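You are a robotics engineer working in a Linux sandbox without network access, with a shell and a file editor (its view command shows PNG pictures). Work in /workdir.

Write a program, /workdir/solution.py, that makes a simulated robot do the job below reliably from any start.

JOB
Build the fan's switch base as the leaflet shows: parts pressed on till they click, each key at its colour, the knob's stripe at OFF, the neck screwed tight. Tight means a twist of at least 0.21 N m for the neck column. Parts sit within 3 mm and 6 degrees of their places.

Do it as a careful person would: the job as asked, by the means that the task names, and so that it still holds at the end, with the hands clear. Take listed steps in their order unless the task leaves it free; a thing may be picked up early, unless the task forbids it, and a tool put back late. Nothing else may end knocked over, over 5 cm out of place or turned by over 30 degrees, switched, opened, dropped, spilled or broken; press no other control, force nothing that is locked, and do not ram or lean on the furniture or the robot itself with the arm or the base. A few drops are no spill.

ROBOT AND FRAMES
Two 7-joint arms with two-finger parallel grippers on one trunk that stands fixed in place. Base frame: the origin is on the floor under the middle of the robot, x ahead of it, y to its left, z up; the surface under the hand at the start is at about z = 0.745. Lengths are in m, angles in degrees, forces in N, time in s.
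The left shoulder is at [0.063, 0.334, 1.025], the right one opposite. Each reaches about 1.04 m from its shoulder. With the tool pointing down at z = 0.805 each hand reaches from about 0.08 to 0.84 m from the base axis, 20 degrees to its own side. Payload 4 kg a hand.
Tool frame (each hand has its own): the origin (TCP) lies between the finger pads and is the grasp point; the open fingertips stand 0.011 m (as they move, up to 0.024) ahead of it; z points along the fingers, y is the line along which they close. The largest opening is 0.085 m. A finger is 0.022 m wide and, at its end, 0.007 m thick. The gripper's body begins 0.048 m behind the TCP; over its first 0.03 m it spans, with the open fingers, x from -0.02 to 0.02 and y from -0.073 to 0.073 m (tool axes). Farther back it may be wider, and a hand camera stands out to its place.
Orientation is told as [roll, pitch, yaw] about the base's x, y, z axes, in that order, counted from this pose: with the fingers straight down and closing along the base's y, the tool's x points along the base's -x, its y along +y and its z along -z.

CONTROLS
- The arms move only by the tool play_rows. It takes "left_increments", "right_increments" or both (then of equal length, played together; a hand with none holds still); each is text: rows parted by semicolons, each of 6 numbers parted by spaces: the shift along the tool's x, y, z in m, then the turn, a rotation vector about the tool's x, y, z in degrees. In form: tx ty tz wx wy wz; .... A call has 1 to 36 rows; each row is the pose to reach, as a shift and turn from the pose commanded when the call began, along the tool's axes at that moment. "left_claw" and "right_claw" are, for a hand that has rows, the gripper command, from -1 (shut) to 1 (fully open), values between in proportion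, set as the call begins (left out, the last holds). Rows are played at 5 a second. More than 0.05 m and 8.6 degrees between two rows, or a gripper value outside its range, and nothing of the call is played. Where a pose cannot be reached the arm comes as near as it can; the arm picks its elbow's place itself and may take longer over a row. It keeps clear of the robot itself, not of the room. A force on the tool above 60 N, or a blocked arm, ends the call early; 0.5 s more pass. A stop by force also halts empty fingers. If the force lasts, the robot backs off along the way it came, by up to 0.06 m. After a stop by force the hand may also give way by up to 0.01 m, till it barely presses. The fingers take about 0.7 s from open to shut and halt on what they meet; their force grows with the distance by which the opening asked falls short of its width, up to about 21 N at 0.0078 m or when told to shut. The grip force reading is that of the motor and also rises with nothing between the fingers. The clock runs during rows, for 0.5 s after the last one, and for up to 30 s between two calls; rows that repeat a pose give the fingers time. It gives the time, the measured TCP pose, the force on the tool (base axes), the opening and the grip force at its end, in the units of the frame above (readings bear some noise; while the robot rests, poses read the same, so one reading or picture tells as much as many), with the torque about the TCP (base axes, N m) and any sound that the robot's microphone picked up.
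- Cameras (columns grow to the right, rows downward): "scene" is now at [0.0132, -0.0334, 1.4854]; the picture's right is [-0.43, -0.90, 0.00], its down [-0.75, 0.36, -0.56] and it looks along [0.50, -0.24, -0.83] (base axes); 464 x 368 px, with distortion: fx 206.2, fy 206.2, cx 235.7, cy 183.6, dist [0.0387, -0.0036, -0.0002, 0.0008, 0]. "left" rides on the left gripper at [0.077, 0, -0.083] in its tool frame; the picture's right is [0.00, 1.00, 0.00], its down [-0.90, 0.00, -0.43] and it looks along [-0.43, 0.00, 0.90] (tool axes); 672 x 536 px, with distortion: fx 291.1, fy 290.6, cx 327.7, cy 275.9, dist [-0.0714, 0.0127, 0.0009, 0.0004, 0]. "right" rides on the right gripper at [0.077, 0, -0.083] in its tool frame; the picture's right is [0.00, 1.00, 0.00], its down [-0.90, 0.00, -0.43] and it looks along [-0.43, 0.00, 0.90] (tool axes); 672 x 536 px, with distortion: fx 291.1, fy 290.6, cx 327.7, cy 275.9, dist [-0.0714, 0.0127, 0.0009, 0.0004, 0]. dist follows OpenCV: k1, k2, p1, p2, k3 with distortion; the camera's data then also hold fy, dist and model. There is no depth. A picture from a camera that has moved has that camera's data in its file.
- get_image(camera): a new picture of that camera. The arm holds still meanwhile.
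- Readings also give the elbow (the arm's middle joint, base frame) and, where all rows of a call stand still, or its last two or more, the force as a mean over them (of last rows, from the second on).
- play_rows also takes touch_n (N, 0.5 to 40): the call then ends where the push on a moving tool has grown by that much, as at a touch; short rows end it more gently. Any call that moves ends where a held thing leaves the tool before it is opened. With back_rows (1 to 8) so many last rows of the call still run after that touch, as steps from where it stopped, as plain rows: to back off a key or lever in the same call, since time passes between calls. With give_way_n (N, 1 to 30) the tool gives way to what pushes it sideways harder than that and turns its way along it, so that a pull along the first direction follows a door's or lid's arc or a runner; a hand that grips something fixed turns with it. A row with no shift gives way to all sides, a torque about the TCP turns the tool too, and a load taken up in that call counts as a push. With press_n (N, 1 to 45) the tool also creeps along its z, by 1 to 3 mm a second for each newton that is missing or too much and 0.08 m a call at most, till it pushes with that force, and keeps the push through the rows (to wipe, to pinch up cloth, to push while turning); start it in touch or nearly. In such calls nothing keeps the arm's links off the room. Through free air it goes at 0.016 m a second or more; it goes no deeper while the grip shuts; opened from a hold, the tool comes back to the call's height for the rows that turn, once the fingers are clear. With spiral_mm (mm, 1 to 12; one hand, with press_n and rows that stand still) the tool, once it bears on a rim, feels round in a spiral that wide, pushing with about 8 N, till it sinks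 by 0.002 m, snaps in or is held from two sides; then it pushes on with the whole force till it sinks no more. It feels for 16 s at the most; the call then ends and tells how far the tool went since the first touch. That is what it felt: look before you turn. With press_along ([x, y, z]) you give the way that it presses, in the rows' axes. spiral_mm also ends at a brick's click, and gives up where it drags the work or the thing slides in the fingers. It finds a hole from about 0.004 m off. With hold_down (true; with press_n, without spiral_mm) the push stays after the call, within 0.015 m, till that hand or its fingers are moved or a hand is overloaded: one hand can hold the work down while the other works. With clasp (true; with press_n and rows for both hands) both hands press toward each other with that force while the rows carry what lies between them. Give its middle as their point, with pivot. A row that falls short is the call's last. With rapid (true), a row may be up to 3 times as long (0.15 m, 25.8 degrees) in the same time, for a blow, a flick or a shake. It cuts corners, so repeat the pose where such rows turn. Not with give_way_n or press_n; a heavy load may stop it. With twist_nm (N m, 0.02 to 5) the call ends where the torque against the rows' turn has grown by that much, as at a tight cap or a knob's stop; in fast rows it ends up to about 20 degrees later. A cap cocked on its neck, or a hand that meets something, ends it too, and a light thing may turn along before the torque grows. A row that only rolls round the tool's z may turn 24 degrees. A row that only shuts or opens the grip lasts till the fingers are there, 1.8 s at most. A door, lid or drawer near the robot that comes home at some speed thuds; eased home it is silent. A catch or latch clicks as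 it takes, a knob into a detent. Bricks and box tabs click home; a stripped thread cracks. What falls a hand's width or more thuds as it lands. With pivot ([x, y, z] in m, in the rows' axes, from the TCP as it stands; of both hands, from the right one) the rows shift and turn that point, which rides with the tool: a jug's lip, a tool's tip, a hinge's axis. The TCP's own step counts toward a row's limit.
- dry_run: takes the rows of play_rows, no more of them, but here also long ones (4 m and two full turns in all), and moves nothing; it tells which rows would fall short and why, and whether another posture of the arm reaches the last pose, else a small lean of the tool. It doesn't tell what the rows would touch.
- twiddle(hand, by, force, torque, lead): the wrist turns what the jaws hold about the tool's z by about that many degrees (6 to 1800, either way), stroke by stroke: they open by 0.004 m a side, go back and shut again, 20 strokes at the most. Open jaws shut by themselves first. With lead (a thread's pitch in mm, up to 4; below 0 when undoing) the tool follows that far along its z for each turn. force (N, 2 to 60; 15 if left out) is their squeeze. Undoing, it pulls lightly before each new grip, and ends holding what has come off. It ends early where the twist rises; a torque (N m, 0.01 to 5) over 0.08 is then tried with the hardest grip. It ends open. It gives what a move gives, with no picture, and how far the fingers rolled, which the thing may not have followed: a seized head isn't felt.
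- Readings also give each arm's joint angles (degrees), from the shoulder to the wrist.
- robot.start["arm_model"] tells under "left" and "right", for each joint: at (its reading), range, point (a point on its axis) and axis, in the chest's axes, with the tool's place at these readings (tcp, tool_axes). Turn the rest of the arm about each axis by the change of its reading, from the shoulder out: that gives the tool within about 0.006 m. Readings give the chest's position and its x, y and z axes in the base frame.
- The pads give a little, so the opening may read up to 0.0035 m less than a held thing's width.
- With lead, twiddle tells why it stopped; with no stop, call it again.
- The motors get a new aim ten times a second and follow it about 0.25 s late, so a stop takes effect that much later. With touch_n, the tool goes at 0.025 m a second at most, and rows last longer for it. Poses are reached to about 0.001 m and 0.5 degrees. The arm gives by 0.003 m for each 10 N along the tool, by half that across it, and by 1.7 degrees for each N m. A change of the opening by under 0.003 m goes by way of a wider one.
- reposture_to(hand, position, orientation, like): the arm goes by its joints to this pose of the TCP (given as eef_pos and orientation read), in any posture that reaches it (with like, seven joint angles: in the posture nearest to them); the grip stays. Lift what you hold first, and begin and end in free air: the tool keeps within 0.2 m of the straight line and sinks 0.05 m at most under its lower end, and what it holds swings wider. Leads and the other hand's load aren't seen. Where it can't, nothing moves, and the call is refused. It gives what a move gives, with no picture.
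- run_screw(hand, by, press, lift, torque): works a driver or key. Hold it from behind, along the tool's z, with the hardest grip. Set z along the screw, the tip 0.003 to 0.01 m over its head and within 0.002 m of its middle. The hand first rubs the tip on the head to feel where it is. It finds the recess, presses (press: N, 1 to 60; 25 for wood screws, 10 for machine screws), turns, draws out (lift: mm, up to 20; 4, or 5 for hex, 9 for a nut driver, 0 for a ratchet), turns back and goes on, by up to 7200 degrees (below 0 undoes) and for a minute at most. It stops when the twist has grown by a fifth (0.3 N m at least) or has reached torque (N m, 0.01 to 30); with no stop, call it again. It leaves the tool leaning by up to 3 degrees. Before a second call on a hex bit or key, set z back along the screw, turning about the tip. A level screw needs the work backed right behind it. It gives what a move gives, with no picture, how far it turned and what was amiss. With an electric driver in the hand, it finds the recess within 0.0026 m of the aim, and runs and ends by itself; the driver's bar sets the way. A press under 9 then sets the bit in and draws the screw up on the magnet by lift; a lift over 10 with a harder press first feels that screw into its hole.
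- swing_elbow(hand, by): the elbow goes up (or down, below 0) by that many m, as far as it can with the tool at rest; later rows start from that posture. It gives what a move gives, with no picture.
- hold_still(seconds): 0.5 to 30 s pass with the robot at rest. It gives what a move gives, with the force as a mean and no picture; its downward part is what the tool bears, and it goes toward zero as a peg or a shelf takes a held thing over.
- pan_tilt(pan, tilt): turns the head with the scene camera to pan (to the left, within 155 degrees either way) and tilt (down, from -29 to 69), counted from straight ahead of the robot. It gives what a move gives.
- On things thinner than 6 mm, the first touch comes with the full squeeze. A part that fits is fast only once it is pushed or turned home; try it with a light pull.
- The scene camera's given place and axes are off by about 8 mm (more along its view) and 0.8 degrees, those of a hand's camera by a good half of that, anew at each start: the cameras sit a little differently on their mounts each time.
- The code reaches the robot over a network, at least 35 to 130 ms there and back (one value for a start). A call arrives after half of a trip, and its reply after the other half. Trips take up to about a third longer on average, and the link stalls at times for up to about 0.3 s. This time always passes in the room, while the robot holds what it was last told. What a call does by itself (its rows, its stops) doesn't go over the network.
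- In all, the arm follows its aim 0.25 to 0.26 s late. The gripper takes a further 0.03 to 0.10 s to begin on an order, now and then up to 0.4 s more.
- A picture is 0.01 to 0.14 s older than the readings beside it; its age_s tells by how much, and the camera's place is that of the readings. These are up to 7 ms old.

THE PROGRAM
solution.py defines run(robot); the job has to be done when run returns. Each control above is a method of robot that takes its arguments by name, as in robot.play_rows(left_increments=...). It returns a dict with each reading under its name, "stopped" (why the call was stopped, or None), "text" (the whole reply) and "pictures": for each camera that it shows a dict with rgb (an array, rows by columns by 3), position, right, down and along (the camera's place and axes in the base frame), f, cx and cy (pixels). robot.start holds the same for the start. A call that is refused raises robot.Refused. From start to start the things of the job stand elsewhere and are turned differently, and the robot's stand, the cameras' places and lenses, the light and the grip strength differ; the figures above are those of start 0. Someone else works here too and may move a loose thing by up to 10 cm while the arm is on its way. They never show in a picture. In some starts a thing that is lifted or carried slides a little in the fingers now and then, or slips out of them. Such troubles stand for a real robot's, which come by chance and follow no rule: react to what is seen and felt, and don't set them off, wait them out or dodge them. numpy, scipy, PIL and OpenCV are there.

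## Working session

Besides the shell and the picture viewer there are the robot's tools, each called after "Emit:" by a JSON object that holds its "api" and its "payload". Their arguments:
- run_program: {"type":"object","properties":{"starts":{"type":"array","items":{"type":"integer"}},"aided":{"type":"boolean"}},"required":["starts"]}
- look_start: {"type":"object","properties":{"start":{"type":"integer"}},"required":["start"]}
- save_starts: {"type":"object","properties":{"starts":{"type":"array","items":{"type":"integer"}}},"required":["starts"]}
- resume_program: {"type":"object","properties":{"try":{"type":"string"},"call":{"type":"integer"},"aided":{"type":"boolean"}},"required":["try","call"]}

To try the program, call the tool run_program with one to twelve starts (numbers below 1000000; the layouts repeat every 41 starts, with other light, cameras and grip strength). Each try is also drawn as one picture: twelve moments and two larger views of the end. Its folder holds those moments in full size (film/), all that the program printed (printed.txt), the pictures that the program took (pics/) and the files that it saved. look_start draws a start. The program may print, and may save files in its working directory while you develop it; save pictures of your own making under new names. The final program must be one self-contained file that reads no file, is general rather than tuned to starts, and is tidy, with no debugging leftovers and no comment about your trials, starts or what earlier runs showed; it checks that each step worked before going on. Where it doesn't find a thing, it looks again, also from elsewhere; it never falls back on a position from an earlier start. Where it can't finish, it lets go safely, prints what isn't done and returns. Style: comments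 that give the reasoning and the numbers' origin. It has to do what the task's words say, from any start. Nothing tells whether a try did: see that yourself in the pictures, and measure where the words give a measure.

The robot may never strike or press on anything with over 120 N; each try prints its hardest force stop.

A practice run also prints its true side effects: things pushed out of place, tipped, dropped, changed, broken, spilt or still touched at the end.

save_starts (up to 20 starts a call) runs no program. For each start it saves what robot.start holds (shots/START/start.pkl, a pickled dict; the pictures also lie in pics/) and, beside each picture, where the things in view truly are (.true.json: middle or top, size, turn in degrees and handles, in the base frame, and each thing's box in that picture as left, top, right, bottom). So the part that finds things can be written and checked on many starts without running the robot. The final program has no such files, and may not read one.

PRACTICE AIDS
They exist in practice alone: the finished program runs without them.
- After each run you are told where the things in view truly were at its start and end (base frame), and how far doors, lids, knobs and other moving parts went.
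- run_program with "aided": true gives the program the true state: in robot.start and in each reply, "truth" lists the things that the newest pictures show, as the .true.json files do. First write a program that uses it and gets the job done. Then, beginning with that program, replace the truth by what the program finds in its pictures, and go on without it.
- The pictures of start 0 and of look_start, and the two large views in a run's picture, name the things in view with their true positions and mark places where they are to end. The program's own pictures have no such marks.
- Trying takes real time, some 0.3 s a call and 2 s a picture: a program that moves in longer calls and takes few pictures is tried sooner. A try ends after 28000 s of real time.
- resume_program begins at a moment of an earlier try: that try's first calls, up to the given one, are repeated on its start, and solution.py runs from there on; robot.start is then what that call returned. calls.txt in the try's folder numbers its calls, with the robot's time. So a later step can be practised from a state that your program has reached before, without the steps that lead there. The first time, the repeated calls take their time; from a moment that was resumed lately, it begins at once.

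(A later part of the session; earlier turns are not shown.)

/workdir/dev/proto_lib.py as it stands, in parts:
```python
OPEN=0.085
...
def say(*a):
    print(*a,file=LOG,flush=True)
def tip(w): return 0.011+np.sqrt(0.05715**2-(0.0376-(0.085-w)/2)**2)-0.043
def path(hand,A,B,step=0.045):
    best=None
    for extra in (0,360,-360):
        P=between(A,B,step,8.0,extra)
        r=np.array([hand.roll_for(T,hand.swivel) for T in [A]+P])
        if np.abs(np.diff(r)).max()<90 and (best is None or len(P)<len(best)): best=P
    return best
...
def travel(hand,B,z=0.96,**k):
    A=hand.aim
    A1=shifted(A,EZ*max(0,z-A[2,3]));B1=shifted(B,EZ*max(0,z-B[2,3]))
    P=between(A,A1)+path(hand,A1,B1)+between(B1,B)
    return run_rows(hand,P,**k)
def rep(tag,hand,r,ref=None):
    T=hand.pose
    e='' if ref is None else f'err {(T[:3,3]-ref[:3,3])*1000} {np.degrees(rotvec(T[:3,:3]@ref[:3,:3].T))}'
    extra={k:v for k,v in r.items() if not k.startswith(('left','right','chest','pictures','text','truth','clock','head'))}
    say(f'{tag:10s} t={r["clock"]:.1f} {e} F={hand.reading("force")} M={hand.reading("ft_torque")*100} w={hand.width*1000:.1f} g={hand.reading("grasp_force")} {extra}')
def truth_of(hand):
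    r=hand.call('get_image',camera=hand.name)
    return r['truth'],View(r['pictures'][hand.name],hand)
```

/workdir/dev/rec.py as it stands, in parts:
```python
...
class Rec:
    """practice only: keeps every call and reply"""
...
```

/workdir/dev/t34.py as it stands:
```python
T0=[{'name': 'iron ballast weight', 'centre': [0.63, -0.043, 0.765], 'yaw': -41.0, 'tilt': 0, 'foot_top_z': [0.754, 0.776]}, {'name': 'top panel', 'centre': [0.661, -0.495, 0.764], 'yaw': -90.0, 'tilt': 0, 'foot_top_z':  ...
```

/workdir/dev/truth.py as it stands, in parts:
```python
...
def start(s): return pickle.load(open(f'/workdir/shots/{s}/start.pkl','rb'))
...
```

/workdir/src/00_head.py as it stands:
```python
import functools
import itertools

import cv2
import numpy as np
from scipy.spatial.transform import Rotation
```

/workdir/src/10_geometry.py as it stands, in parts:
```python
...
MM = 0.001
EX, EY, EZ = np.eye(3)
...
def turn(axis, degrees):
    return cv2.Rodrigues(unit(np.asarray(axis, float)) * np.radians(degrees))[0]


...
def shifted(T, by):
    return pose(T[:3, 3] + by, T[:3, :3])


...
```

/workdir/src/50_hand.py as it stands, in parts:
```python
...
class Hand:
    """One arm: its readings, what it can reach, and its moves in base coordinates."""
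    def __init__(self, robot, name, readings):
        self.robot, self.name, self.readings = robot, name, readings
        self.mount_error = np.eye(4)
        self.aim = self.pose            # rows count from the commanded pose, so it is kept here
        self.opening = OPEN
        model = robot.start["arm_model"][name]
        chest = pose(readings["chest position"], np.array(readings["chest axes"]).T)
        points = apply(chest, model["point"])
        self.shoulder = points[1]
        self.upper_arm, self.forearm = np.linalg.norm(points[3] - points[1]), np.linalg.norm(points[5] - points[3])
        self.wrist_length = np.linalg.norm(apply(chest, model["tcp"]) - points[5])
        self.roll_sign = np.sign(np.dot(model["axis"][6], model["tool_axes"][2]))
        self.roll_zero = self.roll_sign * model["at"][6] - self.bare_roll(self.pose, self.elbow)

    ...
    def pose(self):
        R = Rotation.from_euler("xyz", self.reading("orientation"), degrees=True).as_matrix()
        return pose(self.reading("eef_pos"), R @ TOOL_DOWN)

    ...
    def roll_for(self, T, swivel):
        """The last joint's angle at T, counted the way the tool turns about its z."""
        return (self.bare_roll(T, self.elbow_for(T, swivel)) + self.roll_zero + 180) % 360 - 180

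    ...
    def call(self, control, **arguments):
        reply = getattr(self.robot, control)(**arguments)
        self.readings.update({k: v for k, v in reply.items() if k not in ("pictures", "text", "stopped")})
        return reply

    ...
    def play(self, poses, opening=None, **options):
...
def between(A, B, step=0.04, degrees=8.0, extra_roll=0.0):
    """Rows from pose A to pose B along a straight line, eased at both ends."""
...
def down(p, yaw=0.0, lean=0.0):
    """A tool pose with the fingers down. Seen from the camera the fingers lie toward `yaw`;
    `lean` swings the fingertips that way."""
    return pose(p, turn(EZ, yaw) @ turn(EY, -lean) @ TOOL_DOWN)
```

```bash
cd /workdir; cat runs/009_start34/steps.txt | cut -c1-900
```

```text
== {'name': 'iron ballast weight', 'centre': [0.63, -0.043, 0.765], 'size': [0.036, 0.07, 0.022], 'yaw': -41.0, 'tilt': 0, 'foot_top_z': [0.754, 0.776]}
above      t=11.5 err [ 0.5  0.5 49.9] [-0.   0.1 -0.3] F=[-0.1 -0.1  0.3] M=[ 0. -3. -1.] w=56.1 g=0.0 {'stopped': None}
down       t=12.8 err [ 0.4 -1.3 -1. ] [-0.1  0.2 -0.3] F=[-1.7  1.   1.1] M=[2. 0. 3.] w=56.1 g=0.1 {'stopped': None}
shut       t=14.0 err [ 0.1 -0.7 -0.4] [-0.   0.1  0.1] F=[-0.5  1.1  0.9] M=[12.  3.  1.] w=36.0 g=22.2 {'stopped': None}
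lift       t=15.3 err [ 0.3 -0.4 60.4] [-0.   0.1  0.2] F=[-0.3 -0.8 -3.7] M=[-1.  0.  0.] w=36.0 g=22.9 {'stopped': None}
over       t=19.4 err [-0.1 -1.1 29.9] [-0.1 -0.1  0.1] F=[-0.5  0.1 -3.6] M=[1. 4. 1.] w=36.0 g=22.8 {'stopped': None}
[{'name': 'iron ballast weight', 'centre': [0.638, -0.235, 0.805], 'size': [0.036, 0.07, 0.022], 'yaw': -90.0, 'tilt': 0, 'foot_top_z': [0.794, 0.816]}]
over       t=20.4 err [ 0.4 -0.1 21.9] [-0.1 -0.   0.1] F=[-0.5  0.4 -3.7] M=[-2.  1. -4.] w=36.0 g=22.9 {'stopped': None}
touch      t=23.1 err [ 0.5 -0.4  0.5] [-0.1 -0.1  0.1] F=[-0.7 -0.1 -2.8] M=[-5. -1.  1.] w=36.0 g=23.6 {'stopped': "stopped in row 10 (right hand): the force on the tool changed by as much as was asked; the commanded pose now lies on the row's line, as far along as the tool got", 'stopped in row 10 (right hand)': "the force on the tool changed by as much as was asked; the commanded pose now lies on the row's line, as far along as the tool got"}
clock: 23.1
left_eef_pos: [0.348, 0.3301, 1.0805]
left_orientation: [0.0, 0.0, 0.0]
left_force: [-0.3, 0.0, -0.6]
left_ft_torque: [0.01, 0.01, 0.0]
left_width: 0.085
left_grasp_force: 0.0
left_joint angles: [47.7, -5.8, 43.7, 104.1, 4.0, 80.1, 175.2]
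left_elbow: [0.039, 0.3667, 1.4469]
right_eef_pos: [0.6395, -0.2344, 0.7941]
right_orientation: [0.1, 0.1, -179.9]
right_force: [-0.7, -0.1, -2.8]
right_ft_torque: [-0.05, -0.01, 0.01]
right_width: 0.036
right_grasp_force: 23.6
right_joint angles: [12.5, 51.7, 6.2, 73.7, -5.8, 54.8, -5.2]
right_elbow: [0.3827, -0.2655, 1.2849]
right joints allow a turn about the tool's z of: [200.0, -220.0]
chest position: [0.0, 0.0001, 1.0249]
chest axes: [[1.0, 0.0, -0.0001], [0.0, 1.0, 0.0], [0.0001, 0.0, 1.0]]
head pan, tilt: [-28.9, 56.1]
stopped in row 10 (right hand): the force on the tool changed by as much as was asked; the commanded pose now lies on the row's line, as far along as the tool got
spiral8    t=40.3 err [-3.4  0.7 -0.4] [-0.8 -1.3  1.4] F=[1.  3.5 4.3] M=[-19.   3.   4.] w=36.0 g=22.9 {'stopped': None, 'the right tool went since the first touch': [-0.0041, 0.001, -0.0009]}
clock: 40.3
left_eef_pos: [0.3478, 0.3302, 1.0805]
left_orientation: [0.0, 0.0, 0.0]
left_force: [0.4, -1.0, -0.4]
left_mean force: [0.01, -0.05, 0.01]
left_ft_torque: [0.0, 0.01, 0.0]
left_width: 0.085
left_grasp_force: 0.0
left_joint angles: [47.6, -5.7, 43.7, 104.1, 4.0, 80.1, 175.2]
left_elbow: [0.039, 0.3667, 1.4469]
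right_eef_pos: [0.6356, -0.2333, 0.7932]
right_orientation: [0.8, 1.3, -178.6]
right_force: [1.0, 3.5, 4.3]
right_mean force: [-0.17, -0.15, 3.8]
right_ft_torque: [-0.19, 0.03, 0.04]
right_width: 0.036
right_grasp_force: 22.9
right_joint angles: [13.1, 50.7, 6.1, 76.3, -4.8, 52.1, -5.0]
right_elbow: [0.378, -0.2606, 1.2893]
right joints allow a turn about the tool's z of: [200.0, -220.0]
the right tool went since the first touch: [-0.0041, 0.001, -0.0009]
chest position: [-0.0002, 0.0002, 1.0249]
chest axes: [[1.0, 0.0, 0.0001], [0.0, 1.0, -0.0001], [-0.0001, 0.0001, 1.0]]
head pan, tilt: [-28.9, 56.1]
press12    t=41.8 err [-2.4  1.  -0.3] [-0.9 -1.3  1.2] F=[-0.6  3.2  8.8] M=[-63. -16.  10.] w=36.0 g=23.0 {'stopped': None}
press20    t=43.4 err [-2.3  1.  -0.5] [-1.2 -1.4  1.1] F=[-4.   1.5 17.1] M=[  0. -18.   5.] w=36.0 g=22.5 {'stopped': None}
clock: 43.4
left_eef_pos: [0.3475, 0.3303, 1.0806]
left_orientation: [0.0, 0.0, 0.0]
left_force: [0.0, 0.2, 1.2]
left_mean force: [-0.16, -0.15, -0.11]
left_ft_torque: [0.03, -0.02, 0.0]
left_width: 0.085
left_grasp_force: 0.1
left_joint angles: [47.6, -5.7, 43.7, 104.1, 4.0, 80.1, 175.2]
left_elbow: [0.039, 0.3667, 1.4469]
right_eef_pos: [0.6367, -0.233, 0.7931]
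right_orientation: [1.2, 1.4, -178.9]
right_force: [-4.0, 1.5, 17.1]
right_mean force: [-2.65, 1.86, 15.03]
right_ft_torque: [0.0, -0.18, 0.05]
right_width: 0.036
right_grasp_force: 22.5
right_joint angles: [13.5, 50.9, 6.4, 75.9, -4.6, 52.3, -5.6]
right_elbow: [0.3791, -0.2585, 1.2905]
right joints allow a turn about the tool's z of: [200.0, -220.0]
chest position: [-0.0005, 0.0003, 1.0249]
chest axes: [[1.0, 0.0, 0.0004], [0.0, 1.0, -0.0002], [-0.0004, 0.0002, 1.0]]
head pan, tilt: [-28.9, 56.1]
open       t=44.7 err [-1.5  0.8 -0.4] [-1.2 -1.3  1.1] F=[ 0.4 -0.7  0.6] M=[ 1. -1.  1.] w=41.4 g=0.1 {'stopped': None}
up         t=46.3 err [-4.1 -1.4 58.1] [-0.5 -0.9  0.8] F=[0.1 0.4 0.1] M=[1. 2. 3.] w=41.4 g=0.1 {'stopped': None}
[{'name': 'iron ballast weight', 'centre': [0.636, -0.234, 0.775], 'size': [0.036, 0.07, 0.022], 'yaw': -89.0, 'tilt': 0, 'foot_top_z': [0.764, 0.786]}, {'name': 'desk fan foot', 'centre': [0.611, -0.28, 0.785], 'size': [0.177, 0.157, 0.062], 'yaw': -89.0, 'tilt': 0, 'foot_top_z': [0.754, 0.816]}]
== {'name': 'capacitor', 'centre': [0.736, -0.358, 0.766], 'size': [0.036, 0.013, 0.024], 'yaw': 3.0, 'tilt': 0, 'foot_top_z': [0.754, 0.778]}
above      t=49.8 err [-0.1  0.7 49.4] [-0.   0.1 -0.1] F=[ 0.6  0.3 -0.2] M=[ 0. -4. -2.] w=33.0 g=0.0 {'stopped': None}
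down       t=51.1 err [ 0.8  0.1 -0.8] [-0.   0.1 -0.1] F=[ 0.5  0.1 -1.3] M=[0. 1. 0.] w=33.0 g=0.0 {'stopped': None}
shut       t=52.2 err [ 0.7  0.6 -0.5] [-0.   0.1 -0.1] F=[ 0.  -0.7  1. ] M=[ 2. -5.  0.] w=13.0 g=22.8 {'stopped': None}
lift       t=54.0 err [ 0.9 -1.  59.3] [-0.   0.1 -0.1] F=[ 0.3 -0.4 -0.1] M=[ 2. -1. -2.] w=13.0 g=22.6 {'stopped': None}
over       t=59.3 err [ 0.6 -1.  29.8] [-0.1  0.  -0.1] F=[-0.1 -0.7 -0.2] M=[0. 2. 2.] w=12.8 g=22.4 {'stopped': None}
[{'name': 'capacitor', 'centre': [0.612, -0.282, 0.806], 'size': [0.036, 0.013, 0.024], 'yaw': 90.0, 'tilt': 0, 'foot_top_z': [0.794, 0.818]}]
over       t=60.4 err [ 1.  -1.1 22.9] [ 0.   0.  -0.1] F=[ 0.2 -0.2  0.1] M=[0. 2. 0.] w=12.8 g=23.0 {'stopped': None}
touch      t=62.5 err [0.2 0.2 6.6] [ 0.   0.  -0.1] F=[ 0.3 -0.2  0.2] M=[ 5. -1. -1.] w=12.8 g=22.7 {'stopped': "stopped in row 8 (right hand): the force on the tool changed by as much as was asked; the commanded pose now lies on the row's line, as far along as the tool got", 'stopped in row 8 (right hand)': "the force on the tool changed by as much as was asked; the commanded pose now lies on the row's line, as far along as the tool got"}
clock: 62.5
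left_eef_pos: [0.3479, 0.3301, 1.0805]
left_orientation: [0.0, 0.0, 0.0]
left_force: [0.8, -0.1, -0.6]
left_ft_torque: [0.01, 0.0, -0.01]
left_width: 0.085
left_grasp_force: 0.0
left_joint angles: [47.6, -5.7, 43.7, 104.1, 4.0, 80.1, 175.2]
left_elbow: [0.039, 0.3667, 1.4469]
right_eef_pos: [0.6112, -0.2798, 0.8032]
right_orientation: [0.0, 0.0, -90.1]
right_force: [0.3, -0.2, 0.2]
right_ft_torque: [0.05, -0.01, -0.01]
right_width: 0.0128
right_grasp_force: 22.7
right_joint angles: [-0.9, 48.0, -10.7, 81.4, 10.2, 51.6, 77.2]
right_elbow: [0.373, -0.3398, 1.3043]
right joints allow a turn about the tool's z of: [300.0, -130.0]
chest position: [-0.0001, 0.0001, 1.0249]
chest axes: [[1.0, 0.0, 0.0], [0.0, 1.0, 0.0], [0.0, 0.0, 1.0]]
head pan, tilt: [-28.9, 56.1]
stopped in row 8 (right hand): the force on the tool changed by as much as was asked; the commanded pose now lies on the row's line, as far along as the tool got
spiral8    t=69.3 err [-2.1  0.8  1.1] [-0.1  0.  -0.2] F=[0.6 0.1 0.7] M=[ 0. -3. -4.] w=12.8 g=23.0 {'stopped': 'stopped in row 6 (right hand): it sank and bears again, or is held from two sides; the commanded pose is now the measured one', 'the right tool went since the first touch': [-0.0033, 0.0009, -0.0056], 'stopped in row 6 (right hand)': 'it sank and bears again, or is held from two sides; the commanded pose is now the measured one'}
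clock: 69.3
left_eef_pos: [0.348, 0.3301, 1.0805]
left_orientation: [0.0, 0.0, 0.0]
left_force: [-0.4, 0.2, 0.3]
left_mean force: [-0.04, -0.04, -0.08]
left_ft_torque: [0.01, -0.03, 0.0]
left_width: 0.085
left_grasp_force: 0.1
left_joint angles: [47.6, -5.7, 43.7, 104.1, 4.0, 80.1, 175.2]
left_elbow: [0.039, 0.3667, 1.4469]
right_eef_pos: [0.6089, -0.2792, 0.7977]
right_orientation: [0.0, -0.1, -90.2]
right_force: [0.6, 0.1, 0.7]
right_mean force: [-0.59, -0.48, 7.32]
right_ft_torque: [0.0, -0.03, -0.04]
right_width: 0.0128
right_grasp_force: 23.0
right_joint angles: [-0.8, 48.3, -10.8, 82.1, 10.5, 50.7, 76.7]
right_elbow: [0.3741, -0.3397, 1.3068]
right joints allow a turn about the tool's z of: [300.0, -130.0]
the right tool went since the first touch: [-0.0033, 0.0009, -0.0056]
chest position: [-0.0001, 0.0001, 1.0249]
chest axes: [[1.0, 0.0, 0.0], [0.0, 1.0, 0.0], [0.0, 0.0, 1.0]]
head pan, tilt: [-28.9, 56.1]
stopped in row 6 (right hand): it sank and bears again, or is held from two sides; the commanded pose is now the measured one
press12    t=70.8 err [-1.9  0.9 -0.6] [ 0.   0.  -0.1] F=[-4.5 -1.9 12.5] M=[3. 8. 7.] w=12.8 g=22.8 {'stopped': None, 'heard': 'snap'}
press20    t=72.4 err [-1.8  0.9 -0.8] [-0.  -0.1 -0.1] F=[-7.9 -1.4 20. ] M=[ 6. 19.  2.] w=12.8 g=23.1 {'stopped': None}
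clock: 72.4
left_eef_pos: [0.3474, 0.3303, 1.0807]
left_orientation: [0.0, 0.0, 0.0]
left_force: [-0.6, -0.2, 0.0]
left_mean force: [0.16, 0.14, -0.24]
left_ft_torque: [0.0, 0.02, -0.03]
left_width: 0.085
left_grasp_force: 0.0
left_joint angles: [47.6, -5.7, 43.7, 104.1, 4.0, 80.1, 175.2]
left_elbow: [0.039, 0.3667, 1.4469]
right_eef_pos: [0.6092, -0.2791, 0.7958]
right_orientation: [0.1, 0.0, -90.1]
right_force: [-7.9, -1.4, 20.0]
right_mean force: [-6.58, -1.15, 19.07]
right_ft_torque: [0.06, 0.19, 0.02]
right_width: 0.0128
right_grasp_force: 23.1
right_joint angles: [-1.0, 48.5, -10.9, 82.1, 10.6, 50.4, 76.9]
right_elbow: [0.3755, -0.3402, 1.3044]
right joints allow a turn about the tool's z of: [300.0, -130.0]
chest position: [-0.0006, 0.0002, 1.0249]
chest axes: [[1.0, 0.0, 0.0006], [0.0, 1.0, -0.0002], [-0.0006, 0.0002, 1.0]]
head pan, tilt: [-28.9, 56.1]
open       t=73.8 err [-2.1  0.7 -1.6] [ 0.   0.  -0.1] F=[ 0.2 -0.5  0.6] M=[-4. -1.  2.] w=19.0 g=0.0 {'stopped': None}
up         t=75.3 err [-1.8  0.4 59. ] [ 0.   0.  -0.1] F=[-0.3 -0.9  0.9] M=[-1.  2.  1.] w=19.0 g=0.0 {'stopped': None}
[{'name': 'capacitor', 'centre': [0.609, -0.28, 0.776], 'size': [0.036, 0.013, 0.024], 'yaw': 90.0, 'tilt': 0, 'foot_top_z': [0.764, 0.788]}, {'name': 'desk fan foot', 'centre': [0.611, -0.28, 0.785], 'size': [0.177, 0.157, 0.062], 'yaw': -89.0, 'tilt': 0, 'foot_top_z': [0.754, 0.816]}]
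== {'name': 'key switch block', 'centre': [0.504, 0.051, 0.774], 'size': [0.116, 0.02, 0.041], 'yaw': 152.0, 'tilt': 0, 'foot_top_z': [0.754, 0.795]}
above      t=81.7 err [-0.9  1.  48.1] [-0.  -0.1  0. ] F=[-0.4 -1.5  0.3] M=[ 1. -1.  2.] w=39.9 g=0.1 {'stopped': None}
down       t=83.0 err [ 0.8 -0.2 -2.6] [ 0.  -0.1  0. ] F=[-0.3 -0.4 -0.6] M=[ 1.  2. -2.] w=39.9 g=0.1 {'stopped': None}
shut       t=84.2 err [ 0.6 -0.2 -1.5] [-0.  -0.1  0. ] F=[ 0.4  0.8 -0.1] M=[0. 2. 0.] w=20.0 g=23.0 {'stopped': None}
lift       t=85.5 err [-0.1  0.1 58.2] [ 0.  -0.1  0. ] F=[-0.5 -0.5 -1.4] M=[-1.  3. -2.] w=20.0 g=22.6 {'stopped': None}
over       t=91.9 err [-1.2  0.4 28.1] [ 0.1 -0.2 -0. ] F=[ 0.6 -0.4 -0.5] M=[-1. -2. -5.] w=20.0 g=22.6 {'stopped': None}
[{'name': 'key switch block', 'centre': [0.57, -0.28, 0.815], 'size': [0.116, 0.02, 0.041], 'yaw': -90.0, 'tilt': 0, 'foot_top_z': [0.794, 0.835]}]
over       t=92.9 err [-0.7 -0.4 21.3] [ 0.1 -0.1 -0. ] F=[ 0.3 -0.1 -0.3] M=[-2.  0. -1.] w=20.0 g=23.1 {'stopped': None}
touch      t=95.2 err [-0.1  0.5  5.2] [ 0.1 -0.1 -0. ] F=[-1.6 -0.5  0.5] M=[-2. -1.  0.] w=20.0 g=22.5 {'stopped': "stopped in row 9 (right hand): the force on the tool changed by as much as was asked; the commanded pose now lies on the row's line, as far along as the tool got", 'stopped in row 9 (right hand)': "the force on the tool changed by as much as was asked; the commanded pose now lies on the row's line, as far along as the tool got"}
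clock: 95.2
left_eef_pos: [0.3479, 0.3301, 1.0805]
left_orientation: [0.0, 0.0, 0.0]
left_force: [1.1, -0.8, 0.3]
left_ft_torque: [0.02, 0.0, 0.01]
left_width: 0.085
left_grasp_force: 0.1
left_joint angles: [47.6, -5.7, 43.6, 104.1, 4.0, 80.1, 175.2]
left_elbow: [0.039, 0.3667, 1.4469]
right_eef_pos: [0.5709, -0.2795, 0.8011]
right_orientation: [0.1, 0.1, -90.0]
right_force: [-1.6, -0.5, 0.5]
right_ft_torque: [-0.02, -0.01, 0.0]
right_width: 0.02
right_grasp_force: 22.5
right_joint angles: [-1.6, 44.1, -11.6, 90.9, 11.1, 46.0, 75.5]
right_elbow: [0.3528, -0.3427, 1.3279]
right joints allow a turn about the tool's z of: [310.0, -140.0]
chest position: [-0.0001, 0.0001, 1.0249]
chest axes: [[1.0, 0.0, 0.0], [0.0, 1.0, 0.0], [0.0, 0.0, 1.0]]
head pan, tilt: [-28.9, 56.1]
stopped in row 9 (right hand): the force on the tool changed by as much as was asked; the commanded pose now lies on the row's line, as far along as the tool got
spiral8    t=105.8 err [-2.3  0.6 -2. ] [-0.3 -0.5  1. ] F=[ 0.1 -0.8 -1.5] M=[25.  6.  0.] w=20.0 g=22.9 {'stopped': 'stopped in row 6 (right hand): it sank and bears again, or is held from two sides; the commanded pose is now the measured one', 'the right tool went since the first touch': [-0.002, 0.0, -0.0073], 'heard': 'snap', 'stopped in row 6 (right hand)': 'it sank and bears again, or is held from two sides; the commanded pose is now the measured one'}
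clock: 105.8
left_eef_pos: [0.348, 0.33, 1.0805]
left_orientation: [0.0, 0.0, 0.0]
left_force: [0.6, 0.2, -0.4]
left_mean force: [0.04, -0.03, 0.04]
left_ft_torque: [0.0, -0.01, -0.02]
left_width: 0.085
left_grasp_force: 0.2
left_joint angles: [47.6, -5.7, 43.6, 104.1, 4.0, 80.1, 175.2]
left_elbow: [0.039, 0.3667, 1.4469]
right_eef_pos: [0.5687, -0.2794, 0.7939]
right_orientation: [0.5, -0.3, -89.0]
right_force: [0.1, -0.8, -1.5]
right_mean force: [-0.2, -0.64, 6.85]
right_ft_torque: [0.25, 0.06, 0.0]
right_width: 0.02
right_grasp_force: 22.9
right_joint angles: [-1.4, 44.5, -11.7, 92.0, 12.2, 44.3, 75.2]
right_elbow: [0.354, -0.3442, 1.3261]
right joints allow a turn about the tool's z of: [310.0, -140.0]
the right tool went since the first touch: [-0.002, 0.0, -0.0073]
chest position: [-0.0001, 0.0001, 1.0249]
chest axes: [[1.0, 0.0, 0.0], [0.0, 1.0, 0.0], [0.0, 0.0, 1.0]]
head pan, tilt: [-28.9, 56.1]
heard: snap
stopped in row 6 (right hand): it sank and bears again, or is held from two sides; the commanded pose is now the measured one
press12    t=107.3 err [-2.3  0.6 -2. ] [-0.5 -0.5  1. ] F=[-3.1 -1.8 11. ] M=[15. 15.  4.] w=20.0 g=22.8 {'stopped': None}
press20    t=108.9 err [-2.2  0.7 -2. ] [-0.6 -0.6  1. ] F=[-6.  -2.1 20.1] M=[ 8. 24. -4.] w=20.0 g=23.3 {'stopped': None}
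clock: 108.9
left_eef_pos: [0.3474, 0.3302, 1.0807]
left_orientation: [0.0, 0.0, 0.0]
left_force: [-0.7, -0.3, 0.5]
left_mean force: [0.17, -0.09, -0.06]
left_ft_torque: [-0.01, 0.03, 0.0]
left_width: 0.085
left_grasp_force: 0.0
left_joint angles: [47.6, -5.7, 43.6, 104.1, 4.0, 80.1, 175.2]
left_elbow: [0.039, 0.3667, 1.4469]
right_eef_pos: [0.5688, -0.2793, 0.7939]
right_orientation: [0.6, -0.6, -89.0]
right_force: [-6.0, -2.1, 20.1]
right_mean force: [-5.46, -1.73, 18.13]
right_ft_torque: [0.08, 0.24, -0.04]
right_width: 0.02
right_grasp_force: 23.3
right_joint angles: [-1.1, 44.5, -11.5, 92.0, 12.5, 44.3, 74.9]
right_elbow: [0.3523, -0.3391, 1.3237]
right joints allow a turn about the tool's z of: [310.0, -140.0]
chest position: [-0.0006, 0.0002, 1.0249]
chest axes: [[1.0, 0.0, 0.0005], [0.0, 1.0, -0.0001], [-0.0005, 0.0001, 1.0]]
head pan, tilt: [-28.9, 56.1]
open       t=110.7 err [-2.3  0.7 -2. ] [-0.6 -0.6  1. ] F=[0.4 0.  0.6] M=[-1.  2.  3.] w=25.9 g=0.0 {'stopped': None}
up         t=112.2 err [-2.5  0.8 57. ] [-0.6 -0.6  0.9] F=[ 0.6 -0.1 -0.6] M=[-1. -1.  0.] w=25.9 g=0.0 {'stopped': None}
[{'name': 'key switch block', 'centre': [0.569, -0.28, 0.785], 'size': [0.116, 0.02, 0.041], 'yaw': -89.0, 'tilt': 0, 'foot_top_z': [0.764, 0.805]}, {'name': 'desk fan foot', 'centre': [0.611, -0.28, 0.785], 'size': [0.177, 0.157, 0.062], 'yaw': -89.0, 'tilt': 0, 'foot_top_z': [0.754, 0.816]}]
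== {'name': 'clockwork timer', 'centre': [0.43, -0.117, 0.765], 'size': [0.048, 0.04, 0.041], 'yaw': -75.0, 'tilt': 0, 'foot_top_z': [0.745, 0.786]}
above      t=116.0 err [-1.3 -1.1 49.5] [-0.2  0.   0.1] F=[-0.5  0.   1.2] M=[2. 3. 0.] w=60.0 g=0.0 {'stopped': None}
down       t=117.4 err [-0.8 -0.4 -1.4] [-0.2  0.   0.1] F=[ 0.1 -0.5 -0.7] M=[ 3.  1. -1.] w=60.0 g=0.0 {'stopped': None}
shut       t=118.5 err [-0.7 -0.3 -1.3] [-0.2  0.   0.1] F=[ 0.   0.1 -1. ] M=[ 1. -1. -1.] w=40.0 g=22.8 {'stopped': None}
lift       t=119.9 err [ 0.9 -0.3 59.7] [-0.2  0.   0.1] F=[-0.6 -0.4 -0.8] M=[ 1.  1. -1.] w=40.0 g=22.6 {'stopped': None}
over       t=124.1 err [ 0.1  0.1 30.9] [-0.2 -0.2  0.3] F=[ 0.2  0.8 -0.7] M=[-2.  2.  2.] w=40.0 g=22.3 {'stopped': None}
[{'name': 'clockwork timer', 'centre': [0.633, -0.332, 0.817], 'size': [0.048, 0.04, 0.041], 'yaw': -90.0, 'tilt': 0, 'foot_top_z': [0.796, 0.837]}]
over       t=125.2 err [-0.8  0.1 23. ] [-0.2 -0.1  0.3] F=[ 0.  -0.2 -0.2] M=[ 4. -1. -3.] w=40.0 g=22.2 {'stopped': None}
touch      t=127.5 err [-0.1  0.4  5.4] [-0.1 -0.1  0.4] F=[-0.9  0.4  1. ] M=[ 2. -2.  2.] w=40.0 g=22.4 {'stopped': "stopped in row 9 (right hand): the force on the tool changed by as much as was asked; the commanded pose now lies on the row's line, as far along as the tool got", 'stopped in row 9 (right hand)': "the force on the tool changed by as much as was asked; the commanded pose now lies on the row's line, as far along as the tool got"}
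clock: 127.5
left_eef_pos: [0.3479, 0.3301, 1.0805]
left_orientation: [0.0, 0.0, 0.0]
left_force: [-0.7, -0.1, -1.0]
left_ft_torque: [-0.01, 0.03, 0.02]
left_width: 0.085
left_grasp_force: 0.1
left_joint angles: [47.6, -5.7, 43.6, 104.1, 4.0, 80.1, 175.2]
left_elbow: [0.039, 0.3667, 1.4469]
right_eef_pos: [0.6329, -0.3316, 0.8005]
right_orientation: [0.1, -0.1, -89.6]
right_force: [-0.9, 0.4, 1.0]
right_ft_torque: [0.02, -0.02, 0.02]
right_width: 0.04
right_grasp_force: 22.4
right_joint angles: [-6.9, 50.5, -12.7, 76.8, 12.2, 53.9, 81.9]
right_elbow: [0.383, -0.3747, 1.2926]
right joints allow a turn about the tool's z of: [300.0, -120.0]
chest position: [-0.0001, 0.0001, 1.0249]
chest axes: [[1.0, 0.0, 0.0], [0.0, 1.0, 0.0], [0.0, 0.0, 1.0]]
head pan, tilt: [-28.9, 56.1]
stopped in row 9 (right hand): the force on the tool changed by as much as was asked; the commanded pose now lies on the row's line, as far along as the tool got
spiral8    t=137.7 err [-1.2  0.5 -0.1] [-0.6 -0.2  1.2] F=[-0.2  0.2  0.1] M=[ 4. -2. -1.] w=40.0 g=22.9 {'stopped': 'stopped in row 6 (right hand): it sank and bears again, or is held from two sides; the commanded pose is now the measured one', 'the right tool went since the first touch': [-0.001, 0.0003, -0.0053], 'heard': 'snap', 'stopped in row 6 (right hand)': 'it sank and bears again, or is held from two sides; the commanded pose is now the measured one'}
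clock: 137.7
left_eef_pos: [0.3479, 0.3301, 1.0805]
left_orientation: [0.0, 0.0, 0.0]
left_force: [0.3, -0.1, -0.7]
left_mean force: [-0.08, 0.07, 0.01]
left_ft_torque: [0.04, 0.01, 0.0]
left_width: 0.085
left_grasp_force: 0.0
left_joint angles: [47.5, -5.7, 43.6, 104.1, 4.0, 80.1, 175.2]
left_elbow: [0.039, 0.3667, 1.4469]
right_eef_pos: [0.6318, -0.3315, 0.795]
right_orientation: [0.2, -0.6, -88.8]
right_force: [-0.2, 0.2, 0.1]
right_mean force: [-0.8, 0.11, 7.02]
right_ft_torque: [0.04, -0.02, -0.01]
right_width: 0.04
right_grasp_force: 22.9
right_joint angles: [-6.7, 50.7, -12.6, 77.5, 13.1, 53.0, 81.9]
right_elbow: [0.3814, -0.3708, 1.2933]
right joints allow a turn about the tool's z of: [310.0, -120.0]
the right tool went since the first touch: [-0.001, 0.0003, -0.0053]
chest position: [-0.0001, 0.0001, 1.0249]
chest axes: [[1.0, 0.0, 0.0], [0.0, 1.0, 0.0], [0.0, 0.0, 1.0]]
head pan, tilt: [-28.9, 56.1]
heard: snap
stopped in row 6 (right hand): it sank and bears again, or is held from two sides; the commanded pose is now the measured one
press12    t=139.2 err [-0.9  0.6 -1.4] [-0.6 -0.2  1.2] F=[-3.6  0.  11.8] M=[ 5. 16. -3.] w=40.0 g=23.0 {'stopped': None}
press20    t=140.8 err [-0.8  0.5 -1.7] [-0.6 -0.2  1.2] F=[-7.8 -1.3 20.8] M=[ 9. 35. -2.] w=40.0 g=22.6 {'stopped': None}
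clock: 140.8
left_eef_pos: [0.3473, 0.3303, 1.0807]
left_orientation: [0.0, 0.0, 0.0]
left_force: [0.2, -0.5, 0.0]
left_mean force: [-0.2, 0.05, -0.07]
left_ft_torque: [-0.01, -0.03, 0.03]
left_width: 0.085
left_grasp_force: 0.0
left_joint angles: [47.5, -5.7, 43.6, 104.1, 4.0, 80.1, 175.2]
left_elbow: [0.039, 0.3667, 1.4469]
right_eef_pos: [0.6322, -0.3315, 0.7934]
right_orientation: [0.2, -0.6, -88.8]
right_force: [-7.8, -1.3, 20.8]
right_mean force: [-6.44, -0.51, 18.3]
right_ft_torque: [0.09, 0.35, -0.02]
right_width: 0.04
right_grasp_force: 22.6
right_joint angles: [-6.7, 51.1, -12.7, 77.2, 13.1, 53.1, 81.9]
right_elbow: [0.3849, -0.3722, 1.2907]
right joints allow a turn about the tool's z of: [310.0, -120.0]
chest position: [-0.0007, 0.0002, 1.0248]
chest axes: [[1.0, 0.0, 0.0006], [0.0, 1.0, -0.0002], [-0.0006, 0.0002, 1.0]]
head pan, tilt: [-28.9, 56.1]
open       t=142.8 err [-0.9  0.5 -1.7] [-0.5 -0.1  1.2] F=[-0.2  0.5 -0.1] M=[ 2.  1. -2.] w=45.7 g=0.1 {'stopped': None}
up         t=144.3 err [-2.3  1.4 56.8] [-0.5 -0.1  1.2] F=[-0.2 -0.1 -0.7] M=[3. 3. 0.] w=45.7 g=0.2 {'stopped': None}
[{'name': 'clockwork timer', 'centre': [0.632, -0.331, 0.784], 'size': [0.048, 0.04, 0.041], 'yaw': -89.0, 'tilt': 0, 'foot_top_z': [0.764, 0.805]}, {'name': 'desk fan foot', 'centre': [0.611, -0.28, 0.785], 'size': [0.177, 0.157, 0.062], 'yaw': -89.0, 'tilt': 0, 'foot_top_z': [0.754, 0.816]}]
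== {'name': 'top panel', 'centre': [0.661, -0.495, 0.764], 'size': [0.177, 0.157, 0.021], 'yaw': -90.0, 'tilt': 0, 'foot_top_z': [0.754, 0.775]}
above      t=152.1 err [ 1.2 -0.6 49.5] [-0.3 -0.   0.2] F=[0.4 0.3 0. ] M=[-1. -2.  0.] w=57.8 g=0.1 {'stopped': None}
down       t=153.5 err [ 2.  -0.7  0.1] [-0.3 -0.1  0.2] F=[-0.8 -0.4  0. ] M=[ 2. -1.  0.] w=57.8 g=0.0 {'stopped': None}
shut       t=155.2 err [ 1.8 -0.3  0.2] [-0.2  0.1  0.2] F=[-0.6  0.5  0. ] M=[-3. -4.  2.] w=37.8 g=22.6 {'stopped': None}
lift       t=156.7 err [-0.1 -1.3 59.4] [-0.3  0.1  0.1] F=[-0.3  0.3 -1.7] M=[2. 0. 1.] w=37.8 g=22.7 {'stopped': None}
over       t=160.2 err [-0.1 -0.6 27.1] [-0.2 -0.   0.1] F=[ 0.1 -0.2 -0.5] M=[  3. -10.  -4.] w=37.8 g=23.3 {'stopped': None}
[{'name': 'top panel', 'centre': [0.613, -0.28, 0.822], 'size': [0.177, 0.157, 0.021], 'yaw': -90.0, 'tilt': 0, 'foot_top_z': [0.811, 0.832]}]
over       t=161.2 err [ 0.6 -0.6 25.8] [-0.1 -0.2  0.1] F=[-1.4  1.3  6.8] M=[5. 2. 2.] w=37.8 g=22.4 {'stopped': None}
touch      t=162.3 err [ 1.1 -0.6 25.8] [-0.3 -0.1  0. ] F=[0.5 0.3 0.5] M=[1. 0. 0.] w=37.8 g=21.6 {'stopped': "stopped in row 3 (right hand): the force on the tool changed by as much as was asked; the commanded pose now lies on the row's line, as far along as the tool got", 'stopped in row 3 (right hand)': "the force on the tool changed by as much as was asked; the commanded pose now lies on the row's line, as far along as the tool got"}
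clock: 162.3
left_eef_pos: [0.3479, 0.3301, 1.0805]
left_orientation: [0.0, 0.0, 0.0]
left_force: [0.3, -0.3, -0.1]
left_ft_torque: [0.01, 0.0, -0.01]
left_width: 0.085
left_grasp_force: 0.0
left_joint angles: [47.5, -5.7, 43.6, 104.1, 4.0, 80.1, 175.2]
left_elbow: [0.039, 0.3667, 1.4469]
right_eef_pos: [0.6541, -0.2806, 0.8429]
right_orientation: [-0.1, 0.3, 90.0]
right_force: [0.5, 0.3, 0.5]
right_ft_torque: [0.01, 0.0, 0.0]
right_width: 0.0378
right_grasp_force: 21.6
right_joint angles: [15.5, 50.1, 21.9, 69.4, -18.3, 63.7, -82.7]
right_elbow: [0.376, -0.2488, 1.2914]
right joints allow a turn about the tool's z of: [110.0, -300.0]
chest position: [-0.0, -0.0001, 1.0247]
chest axes: [[1.0, 0.0, 0.0], [0.0, 1.0, 0.0], [0.0, 0.0, 1.0]]
head pan, tilt: [-28.9, 56.1]
stopped in row 3 (right hand): the force on the tool changed by as much as was asked; the commanded pose now lies on the row's line, as far along as the tool got
spiral8    t=168.9 err [-1.4  1.  -1. ] [-0.5  0.7  0.6] F=[ 0.5 -0.6 -0.9] M=[ 5. -5. -1.] w=37.8 g=23.0 {'stopped': 'stopped in row 6 (right hand): it sank and bears again, or is held from two sides; the commanded pose is now the measured one', 'the right tool went since the first touch': [-0.0029, 0.0014, -0.0269], 'stopped in row 6 (right hand)': 'it sank and bears again, or is held from two sides; the commanded pose is now the measured one'}
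clock: 168.9
left_eef_pos: [0.3479, 0.3301, 1.0805]
left_orientation: [0.0, 0.0, 0.0]
left_force: [0.2, 0.3, -0.1]
left_mean force: [-0.08, -0.06, 0.06]
left_ft_torque: [0.0, -0.03, 0.01]
left_width: 0.085
left_grasp_force: 0.0
left_joint angles: [47.5, -5.7, 43.6, 104.1, 4.0, 80.1, 175.2]
left_elbow: [0.039, 0.3667, 1.4469]
right_eef_pos: [0.6516, -0.279, 0.8161]
right_orientation: [0.7, 0.5, 90.6]
right_force: [0.5, -0.6, -0.9]
right_mean force: [-0.18, -0.32, 4.26]
right_ft_torque: [0.05, -0.05, -0.01]
right_width: 0.0378
right_grasp_force: 23.0
right_joint angles: [15.5, 52.2, 21.4, 70.4, -18.6, 61.5, -82.1]
right_elbow: [0.3814, -0.2458, 1.2804]
right joints allow a turn about the tool's z of: [110.0, -300.0]
the right tool went since the first touch: [-0.0029, 0.0014, -0.0269]
chest position: [-0.0, -0.0001, 1.0247]
chest axes: [[1.0, 0.0, 0.0], [0.0, 1.0, 0.0], [0.0, 0.0, 1.0]]
head pan, tilt: [-28.9, 56.1]
stopped in row 6 (right hand): it sank and bears again, or is held from two sides; the commanded pose is now the measured one
press12    t=170.5 err [-1.   1.1 -1. ] [-0.4  0.6  0.6] F=[-4.7  0.1 10.9] M=[-5. 20. -4.] w=37.8 g=22.6 {'stopped': None}
press30    t=172.0 err [-1.   1.  -1.5] [-0.3  0.3  0.6] F=[-12.4  -1.2  29.2] M=[ 2. 17.  1.] w=37.8 g=23.2 {'stopped': None}
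clock: 172.0
left_eef_pos: [0.347, 0.3305, 1.0808]
left_orientation: [0.0, -0.1, 0.0]
left_force: [0.3, -0.1, -0.5]
left_mean force: [0.12, 0.06, 0.08]
left_ft_torque: [0.0, -0.01, -0.01]
left_width: 0.085
left_grasp_force: 0.1
left_joint angles: [47.5, -5.7, 43.6, 104.1, 4.0, 80.1, 175.2]
left_elbow: [0.039, 0.3667, 1.4469]
right_eef_pos: [0.652, -0.279, 0.8156]
right_orientation: [0.3, 0.3, 90.6]
right_force: [-12.4, -1.2, 29.2]
right_mean force: [-10.9, -1.09, 25.72]
right_ft_torque: [0.02, 0.17, 0.01]
right_width: 0.0378
right_grasp_force: 23.2
right_joint angles: [15.4, 52.2, 21.2, 70.7, -18.8, 60.8, -81.9]
right_elbow: [0.3813, -0.2456, 1.2823]
right joints allow a turn about the tool's z of: [110.0, -300.0]
chest position: [-0.001, 0.0002, 1.0246]
chest axes: [[1.0, 0.0, 0.0009], [0.0, 1.0, -0.0003], [-0.0009, 0.0003, 1.0]]
head pan, tilt: [-28.9, 56.1]
open       t=173.8 err [-1.2  0.4 -1.7] [-0.4  0.3  0.6] F=[-0.2 -0.2  1.1] M=[-3.  3.  1.] w=44.3 g=0.1 {'stopped': None}
up         t=175.5 err [-0.9 -0.  49.7] [-0.5  0.9  0.6] F=[ 0.9 -0.6  0.2] M=[-3.  1.  0.] w=44.3 g=0.0 {'stopped': None}
[{'name': 'top panel', 'centre': [0.612, -0.28, 0.794], 'size': [0.177, 0.157, 0.021], 'yaw': -89.0, 'tilt': 0, 'foot_top_z': [0.784, 0.805]}, {'name': 'desk fan foot', 'centre': [0.611, -0.28, 0.785], 'size': [0.177, 0.157, 0.062], 'yaw': -89.0, 'tilt': 0, 'foot_top_z': [0.754, 0.816]}]
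```

View /workdir/runs/009_start34/film.png

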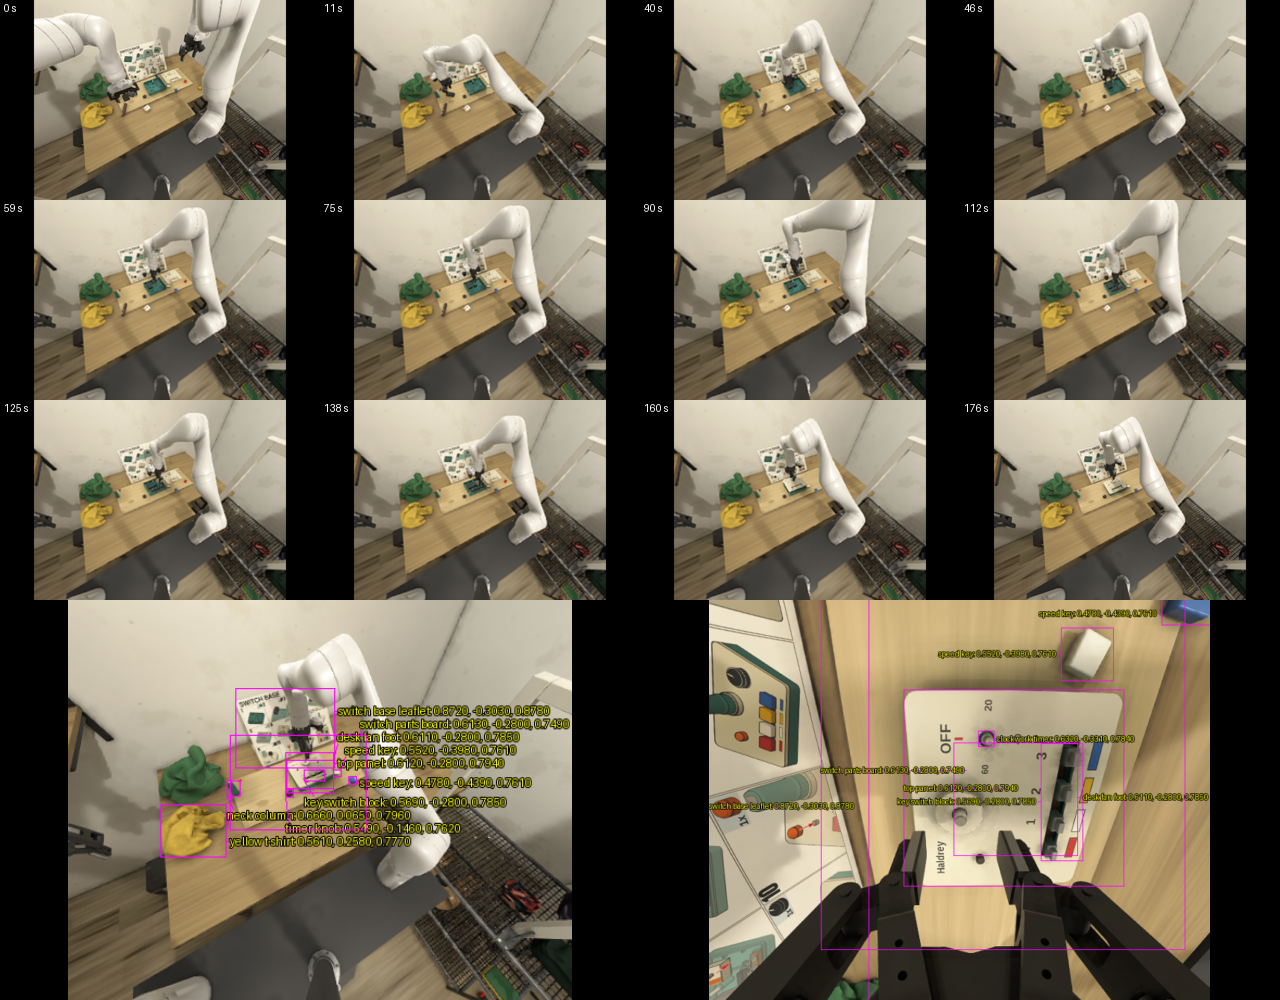

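```bash
cd /workdir
python - <<'E'
import sys; sys.path.insert(0,'dev')
from truth import *
s=start(34)
import json
print(type(s['arm_model']), s['arm_model']['right'].keys())
def conv(o):
    if isinstance(o,dict): return {k:conv(v) for k,v in o.items()}
    if hasattr(o,'tolist'): return o.tolist()
    return o
open('dev/s34.py','w').write('S0='+repr({k:conv(v) for k,v in s.items() if k not in('pictures','text','truth')})+'\n')
E
tail -5 runs/009_start34/calls.txt | cut -c1-200; grep -n "press_n" runs/009_start34/calls.txt | head -4 | cut -c1-60
python - <<'E'
import re
s=open('/workdir/dev/proto_lib.py').read()
s=s.replace("extra={k:v for k,v in r.items() if not k.startswith(('left','right','chest','pictures','text','truth','clock','head'))}","extra={k[:40]:(v[:90] if isinstance(v,str) else v) for k,v in r.items() if v is not None and not k.startswith(('left','right','chest','pictures','text','truth','clock','head ','stopped in'))}")
s+='''
def hands(robot):
    now=robot.start;robot.start=S0;R=dict(S0);h=Hand(robot,'right',R);L=Hand(robot,'left',R)
    h.call('hold_still',seconds=0.5);h.aim=h.pose;L.aim=L.pose
    return h,L
def short(tr,*names): return [(t['name'],t['centre'],t.get('yaw'),t.get('tilt'),t.get('foot_top_z')) for t in tr if t['name'] in names]
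'''
open('/workdir/dev/proto_lib.py','w').write(s)
E
cat > dev/proto2.py <<'E'
def run(robot):
    robot=Rec(robot);h,L=hands(robot)
    known={t['name']:t for t in T0}
    keys=[t for t in T0 if t['name']=='speed key']
    F=pose([0.6113,-0.28,0.754],turn(EZ,-89))
    def pull(name,B,w):
        r=h.play(between(h.aim,shifted(h.aim,EZ*0.006),0.001),touch_n=5);rep('pull',h,r,B)
        tr,v=truth_of(h);say(short(tr,name,'desk fan foot'))
        r=h.play([h.aim]*5,press_n=10);rep('back',h,r,B)
    # panel again: harder press, then pull
    B=F@down([0,0.04,0.03+0.0097+tip(0.038)],180);B=pose(B[:3,3],h.aim[:3,:3])
    r=h.play(between(h.aim,B,0.02));rep('down',h,r,B)
    r=h.play([B],opening=0);rep('shut',h,r,B)
    pull('top panel',B,38)
    r=h.play([h.aim]*8,press_n=42);rep('press42',h,r,B)
    r=h.play([h.aim],opening=0.05);rep('open',h,r,B)
    r=h.play(between(h.aim,shifted(h.aim,EZ*0.07),0.02));h.aim=h.pose
    def pick(t,seat,w,up,yaws,sym,lean=0):
        say('==',t)
        P=pose([t['centre'][0],t['centre'][1],t['foot_top_z'][0]],turn(EZ,t['yaw']))
        S=F@pose(np.array(seat)*MM)
        opts=[]
        for yaw in yaws:
            G=down(np.r_[0,0,up*MM+tip(w*MM)],yaw)
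            for s in range(sym):
                P2=P@pose(R=turn(EZ,360/sym*s))
                opts.append((max(abs(h.roll_for(P2@G,0)),abs(h.roll_for(S@G,0))),len(opts),P2@G,S@G))
        _,_,A,B=min(opts)
        r=travel(h,shifted(A,EZ*0.05),z=1.0,opening=min(OPEN,w*MM+0.02));rep('above',h,r,A)
        r=h.play(between(h.aim,A,0.02));rep('down',h,r,A)
        r=h.play([A],opening=0);rep('shut',h,r,A)
        r=h.play(between(h.aim,shifted(A,EZ*0.06),0.02));rep('lift',h,r,A)
        tr,v=truth_of(h)
        r=travel(h,shifted(B,EZ*0.025),z=1.0);rep('over',h,r,B)
        tr,v=truth_of(h);say(short(tr,t['name'],'desk fan foot'))
        r=h.play(between(h.aim,shifted(B,-EZ*0.003),0.003),touch_n=3);rep('touch',h,r,B)
        return B
    def leave(name,w):
        r=h.play([h.aim],opening=w*MM+0.006);rep('open',h,r,B)
        r=h.play(between(h.aim,shifted(h.aim,EZ*0.07),0.02));rep('up',h,r,B);h.aim=h.pose
        tr,v=truth_of(h);say(short(tr,name,'desk fan foot'))
    def press(name,B,w):
        if h.pose[2,3]-B[2,3]>0.004:
            r=h.play([h.aim]*6,press_n=8,spiral_mm=3);rep('spiral8',h,r,B)
        for n in (6,9,12,16,25):
            r=h.play([h.aim]*5,press_n=n);rep(f'press{n}',h,r,B)
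            if 'heard' in r: break
        pull(name,B,w);leave(name,w)
    B=pick(known['neck column'],(0,40,51),28,28,(90,),8)
    r=h.play([h.aim]*6,press_n=6,spiral_mm=3);rep('spiral',h,r,B)
    for i in range(3):
        r=h.call('twiddle',hand='right',by=720,force=30,torque=0.3,lead=2);rep('twiddle',h,r,B);say(r['text'].split('chest position')[0][-400:],r['text'].split('head pan')[1]);h.aim=h.pose
        tr,v=truth_of(h);say(short(tr,'neck column','desk fan foot','top panel'))
    r=h.play([h.aim],opening=0.05)
    r=h.play(between(h.aim,shifted(h.aim,EZ*0.09),0.02));h.aim=h.pose
    for t,x in zip(keys[:2],(-43.5,-14.5)):
        B=pick(t,(x,-45,44),28,2,(0,180),2);press('speed key',B,28)
    B=pick(known['timer knob'],(56,20,41.5),32,3,(180,),1);press('timer knob',B,32)
    t=known['lamp lens']
    B=pick(t,(-52,20,39),16,2.5,(0,),8);press('lamp lens',B,16)
E
cat src/00_head.py src/10_geometry.py src/30_view.py src/50_hand.py dev/rec.py dev/proto_lib.py dev/t34.py dev/s34.py dev/proto2.py > solution.py
```

```text
<class 'dict'> dict_keys(['at', 'range', 'point', 'axis', 'slides', 'tcp', 'tool_axes'])
78 170.5 s play_rows
79 172.0 s play_rows
80 173.8 s play_rows
81 175.5 s play_rows
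82 175.6 s get_image
```

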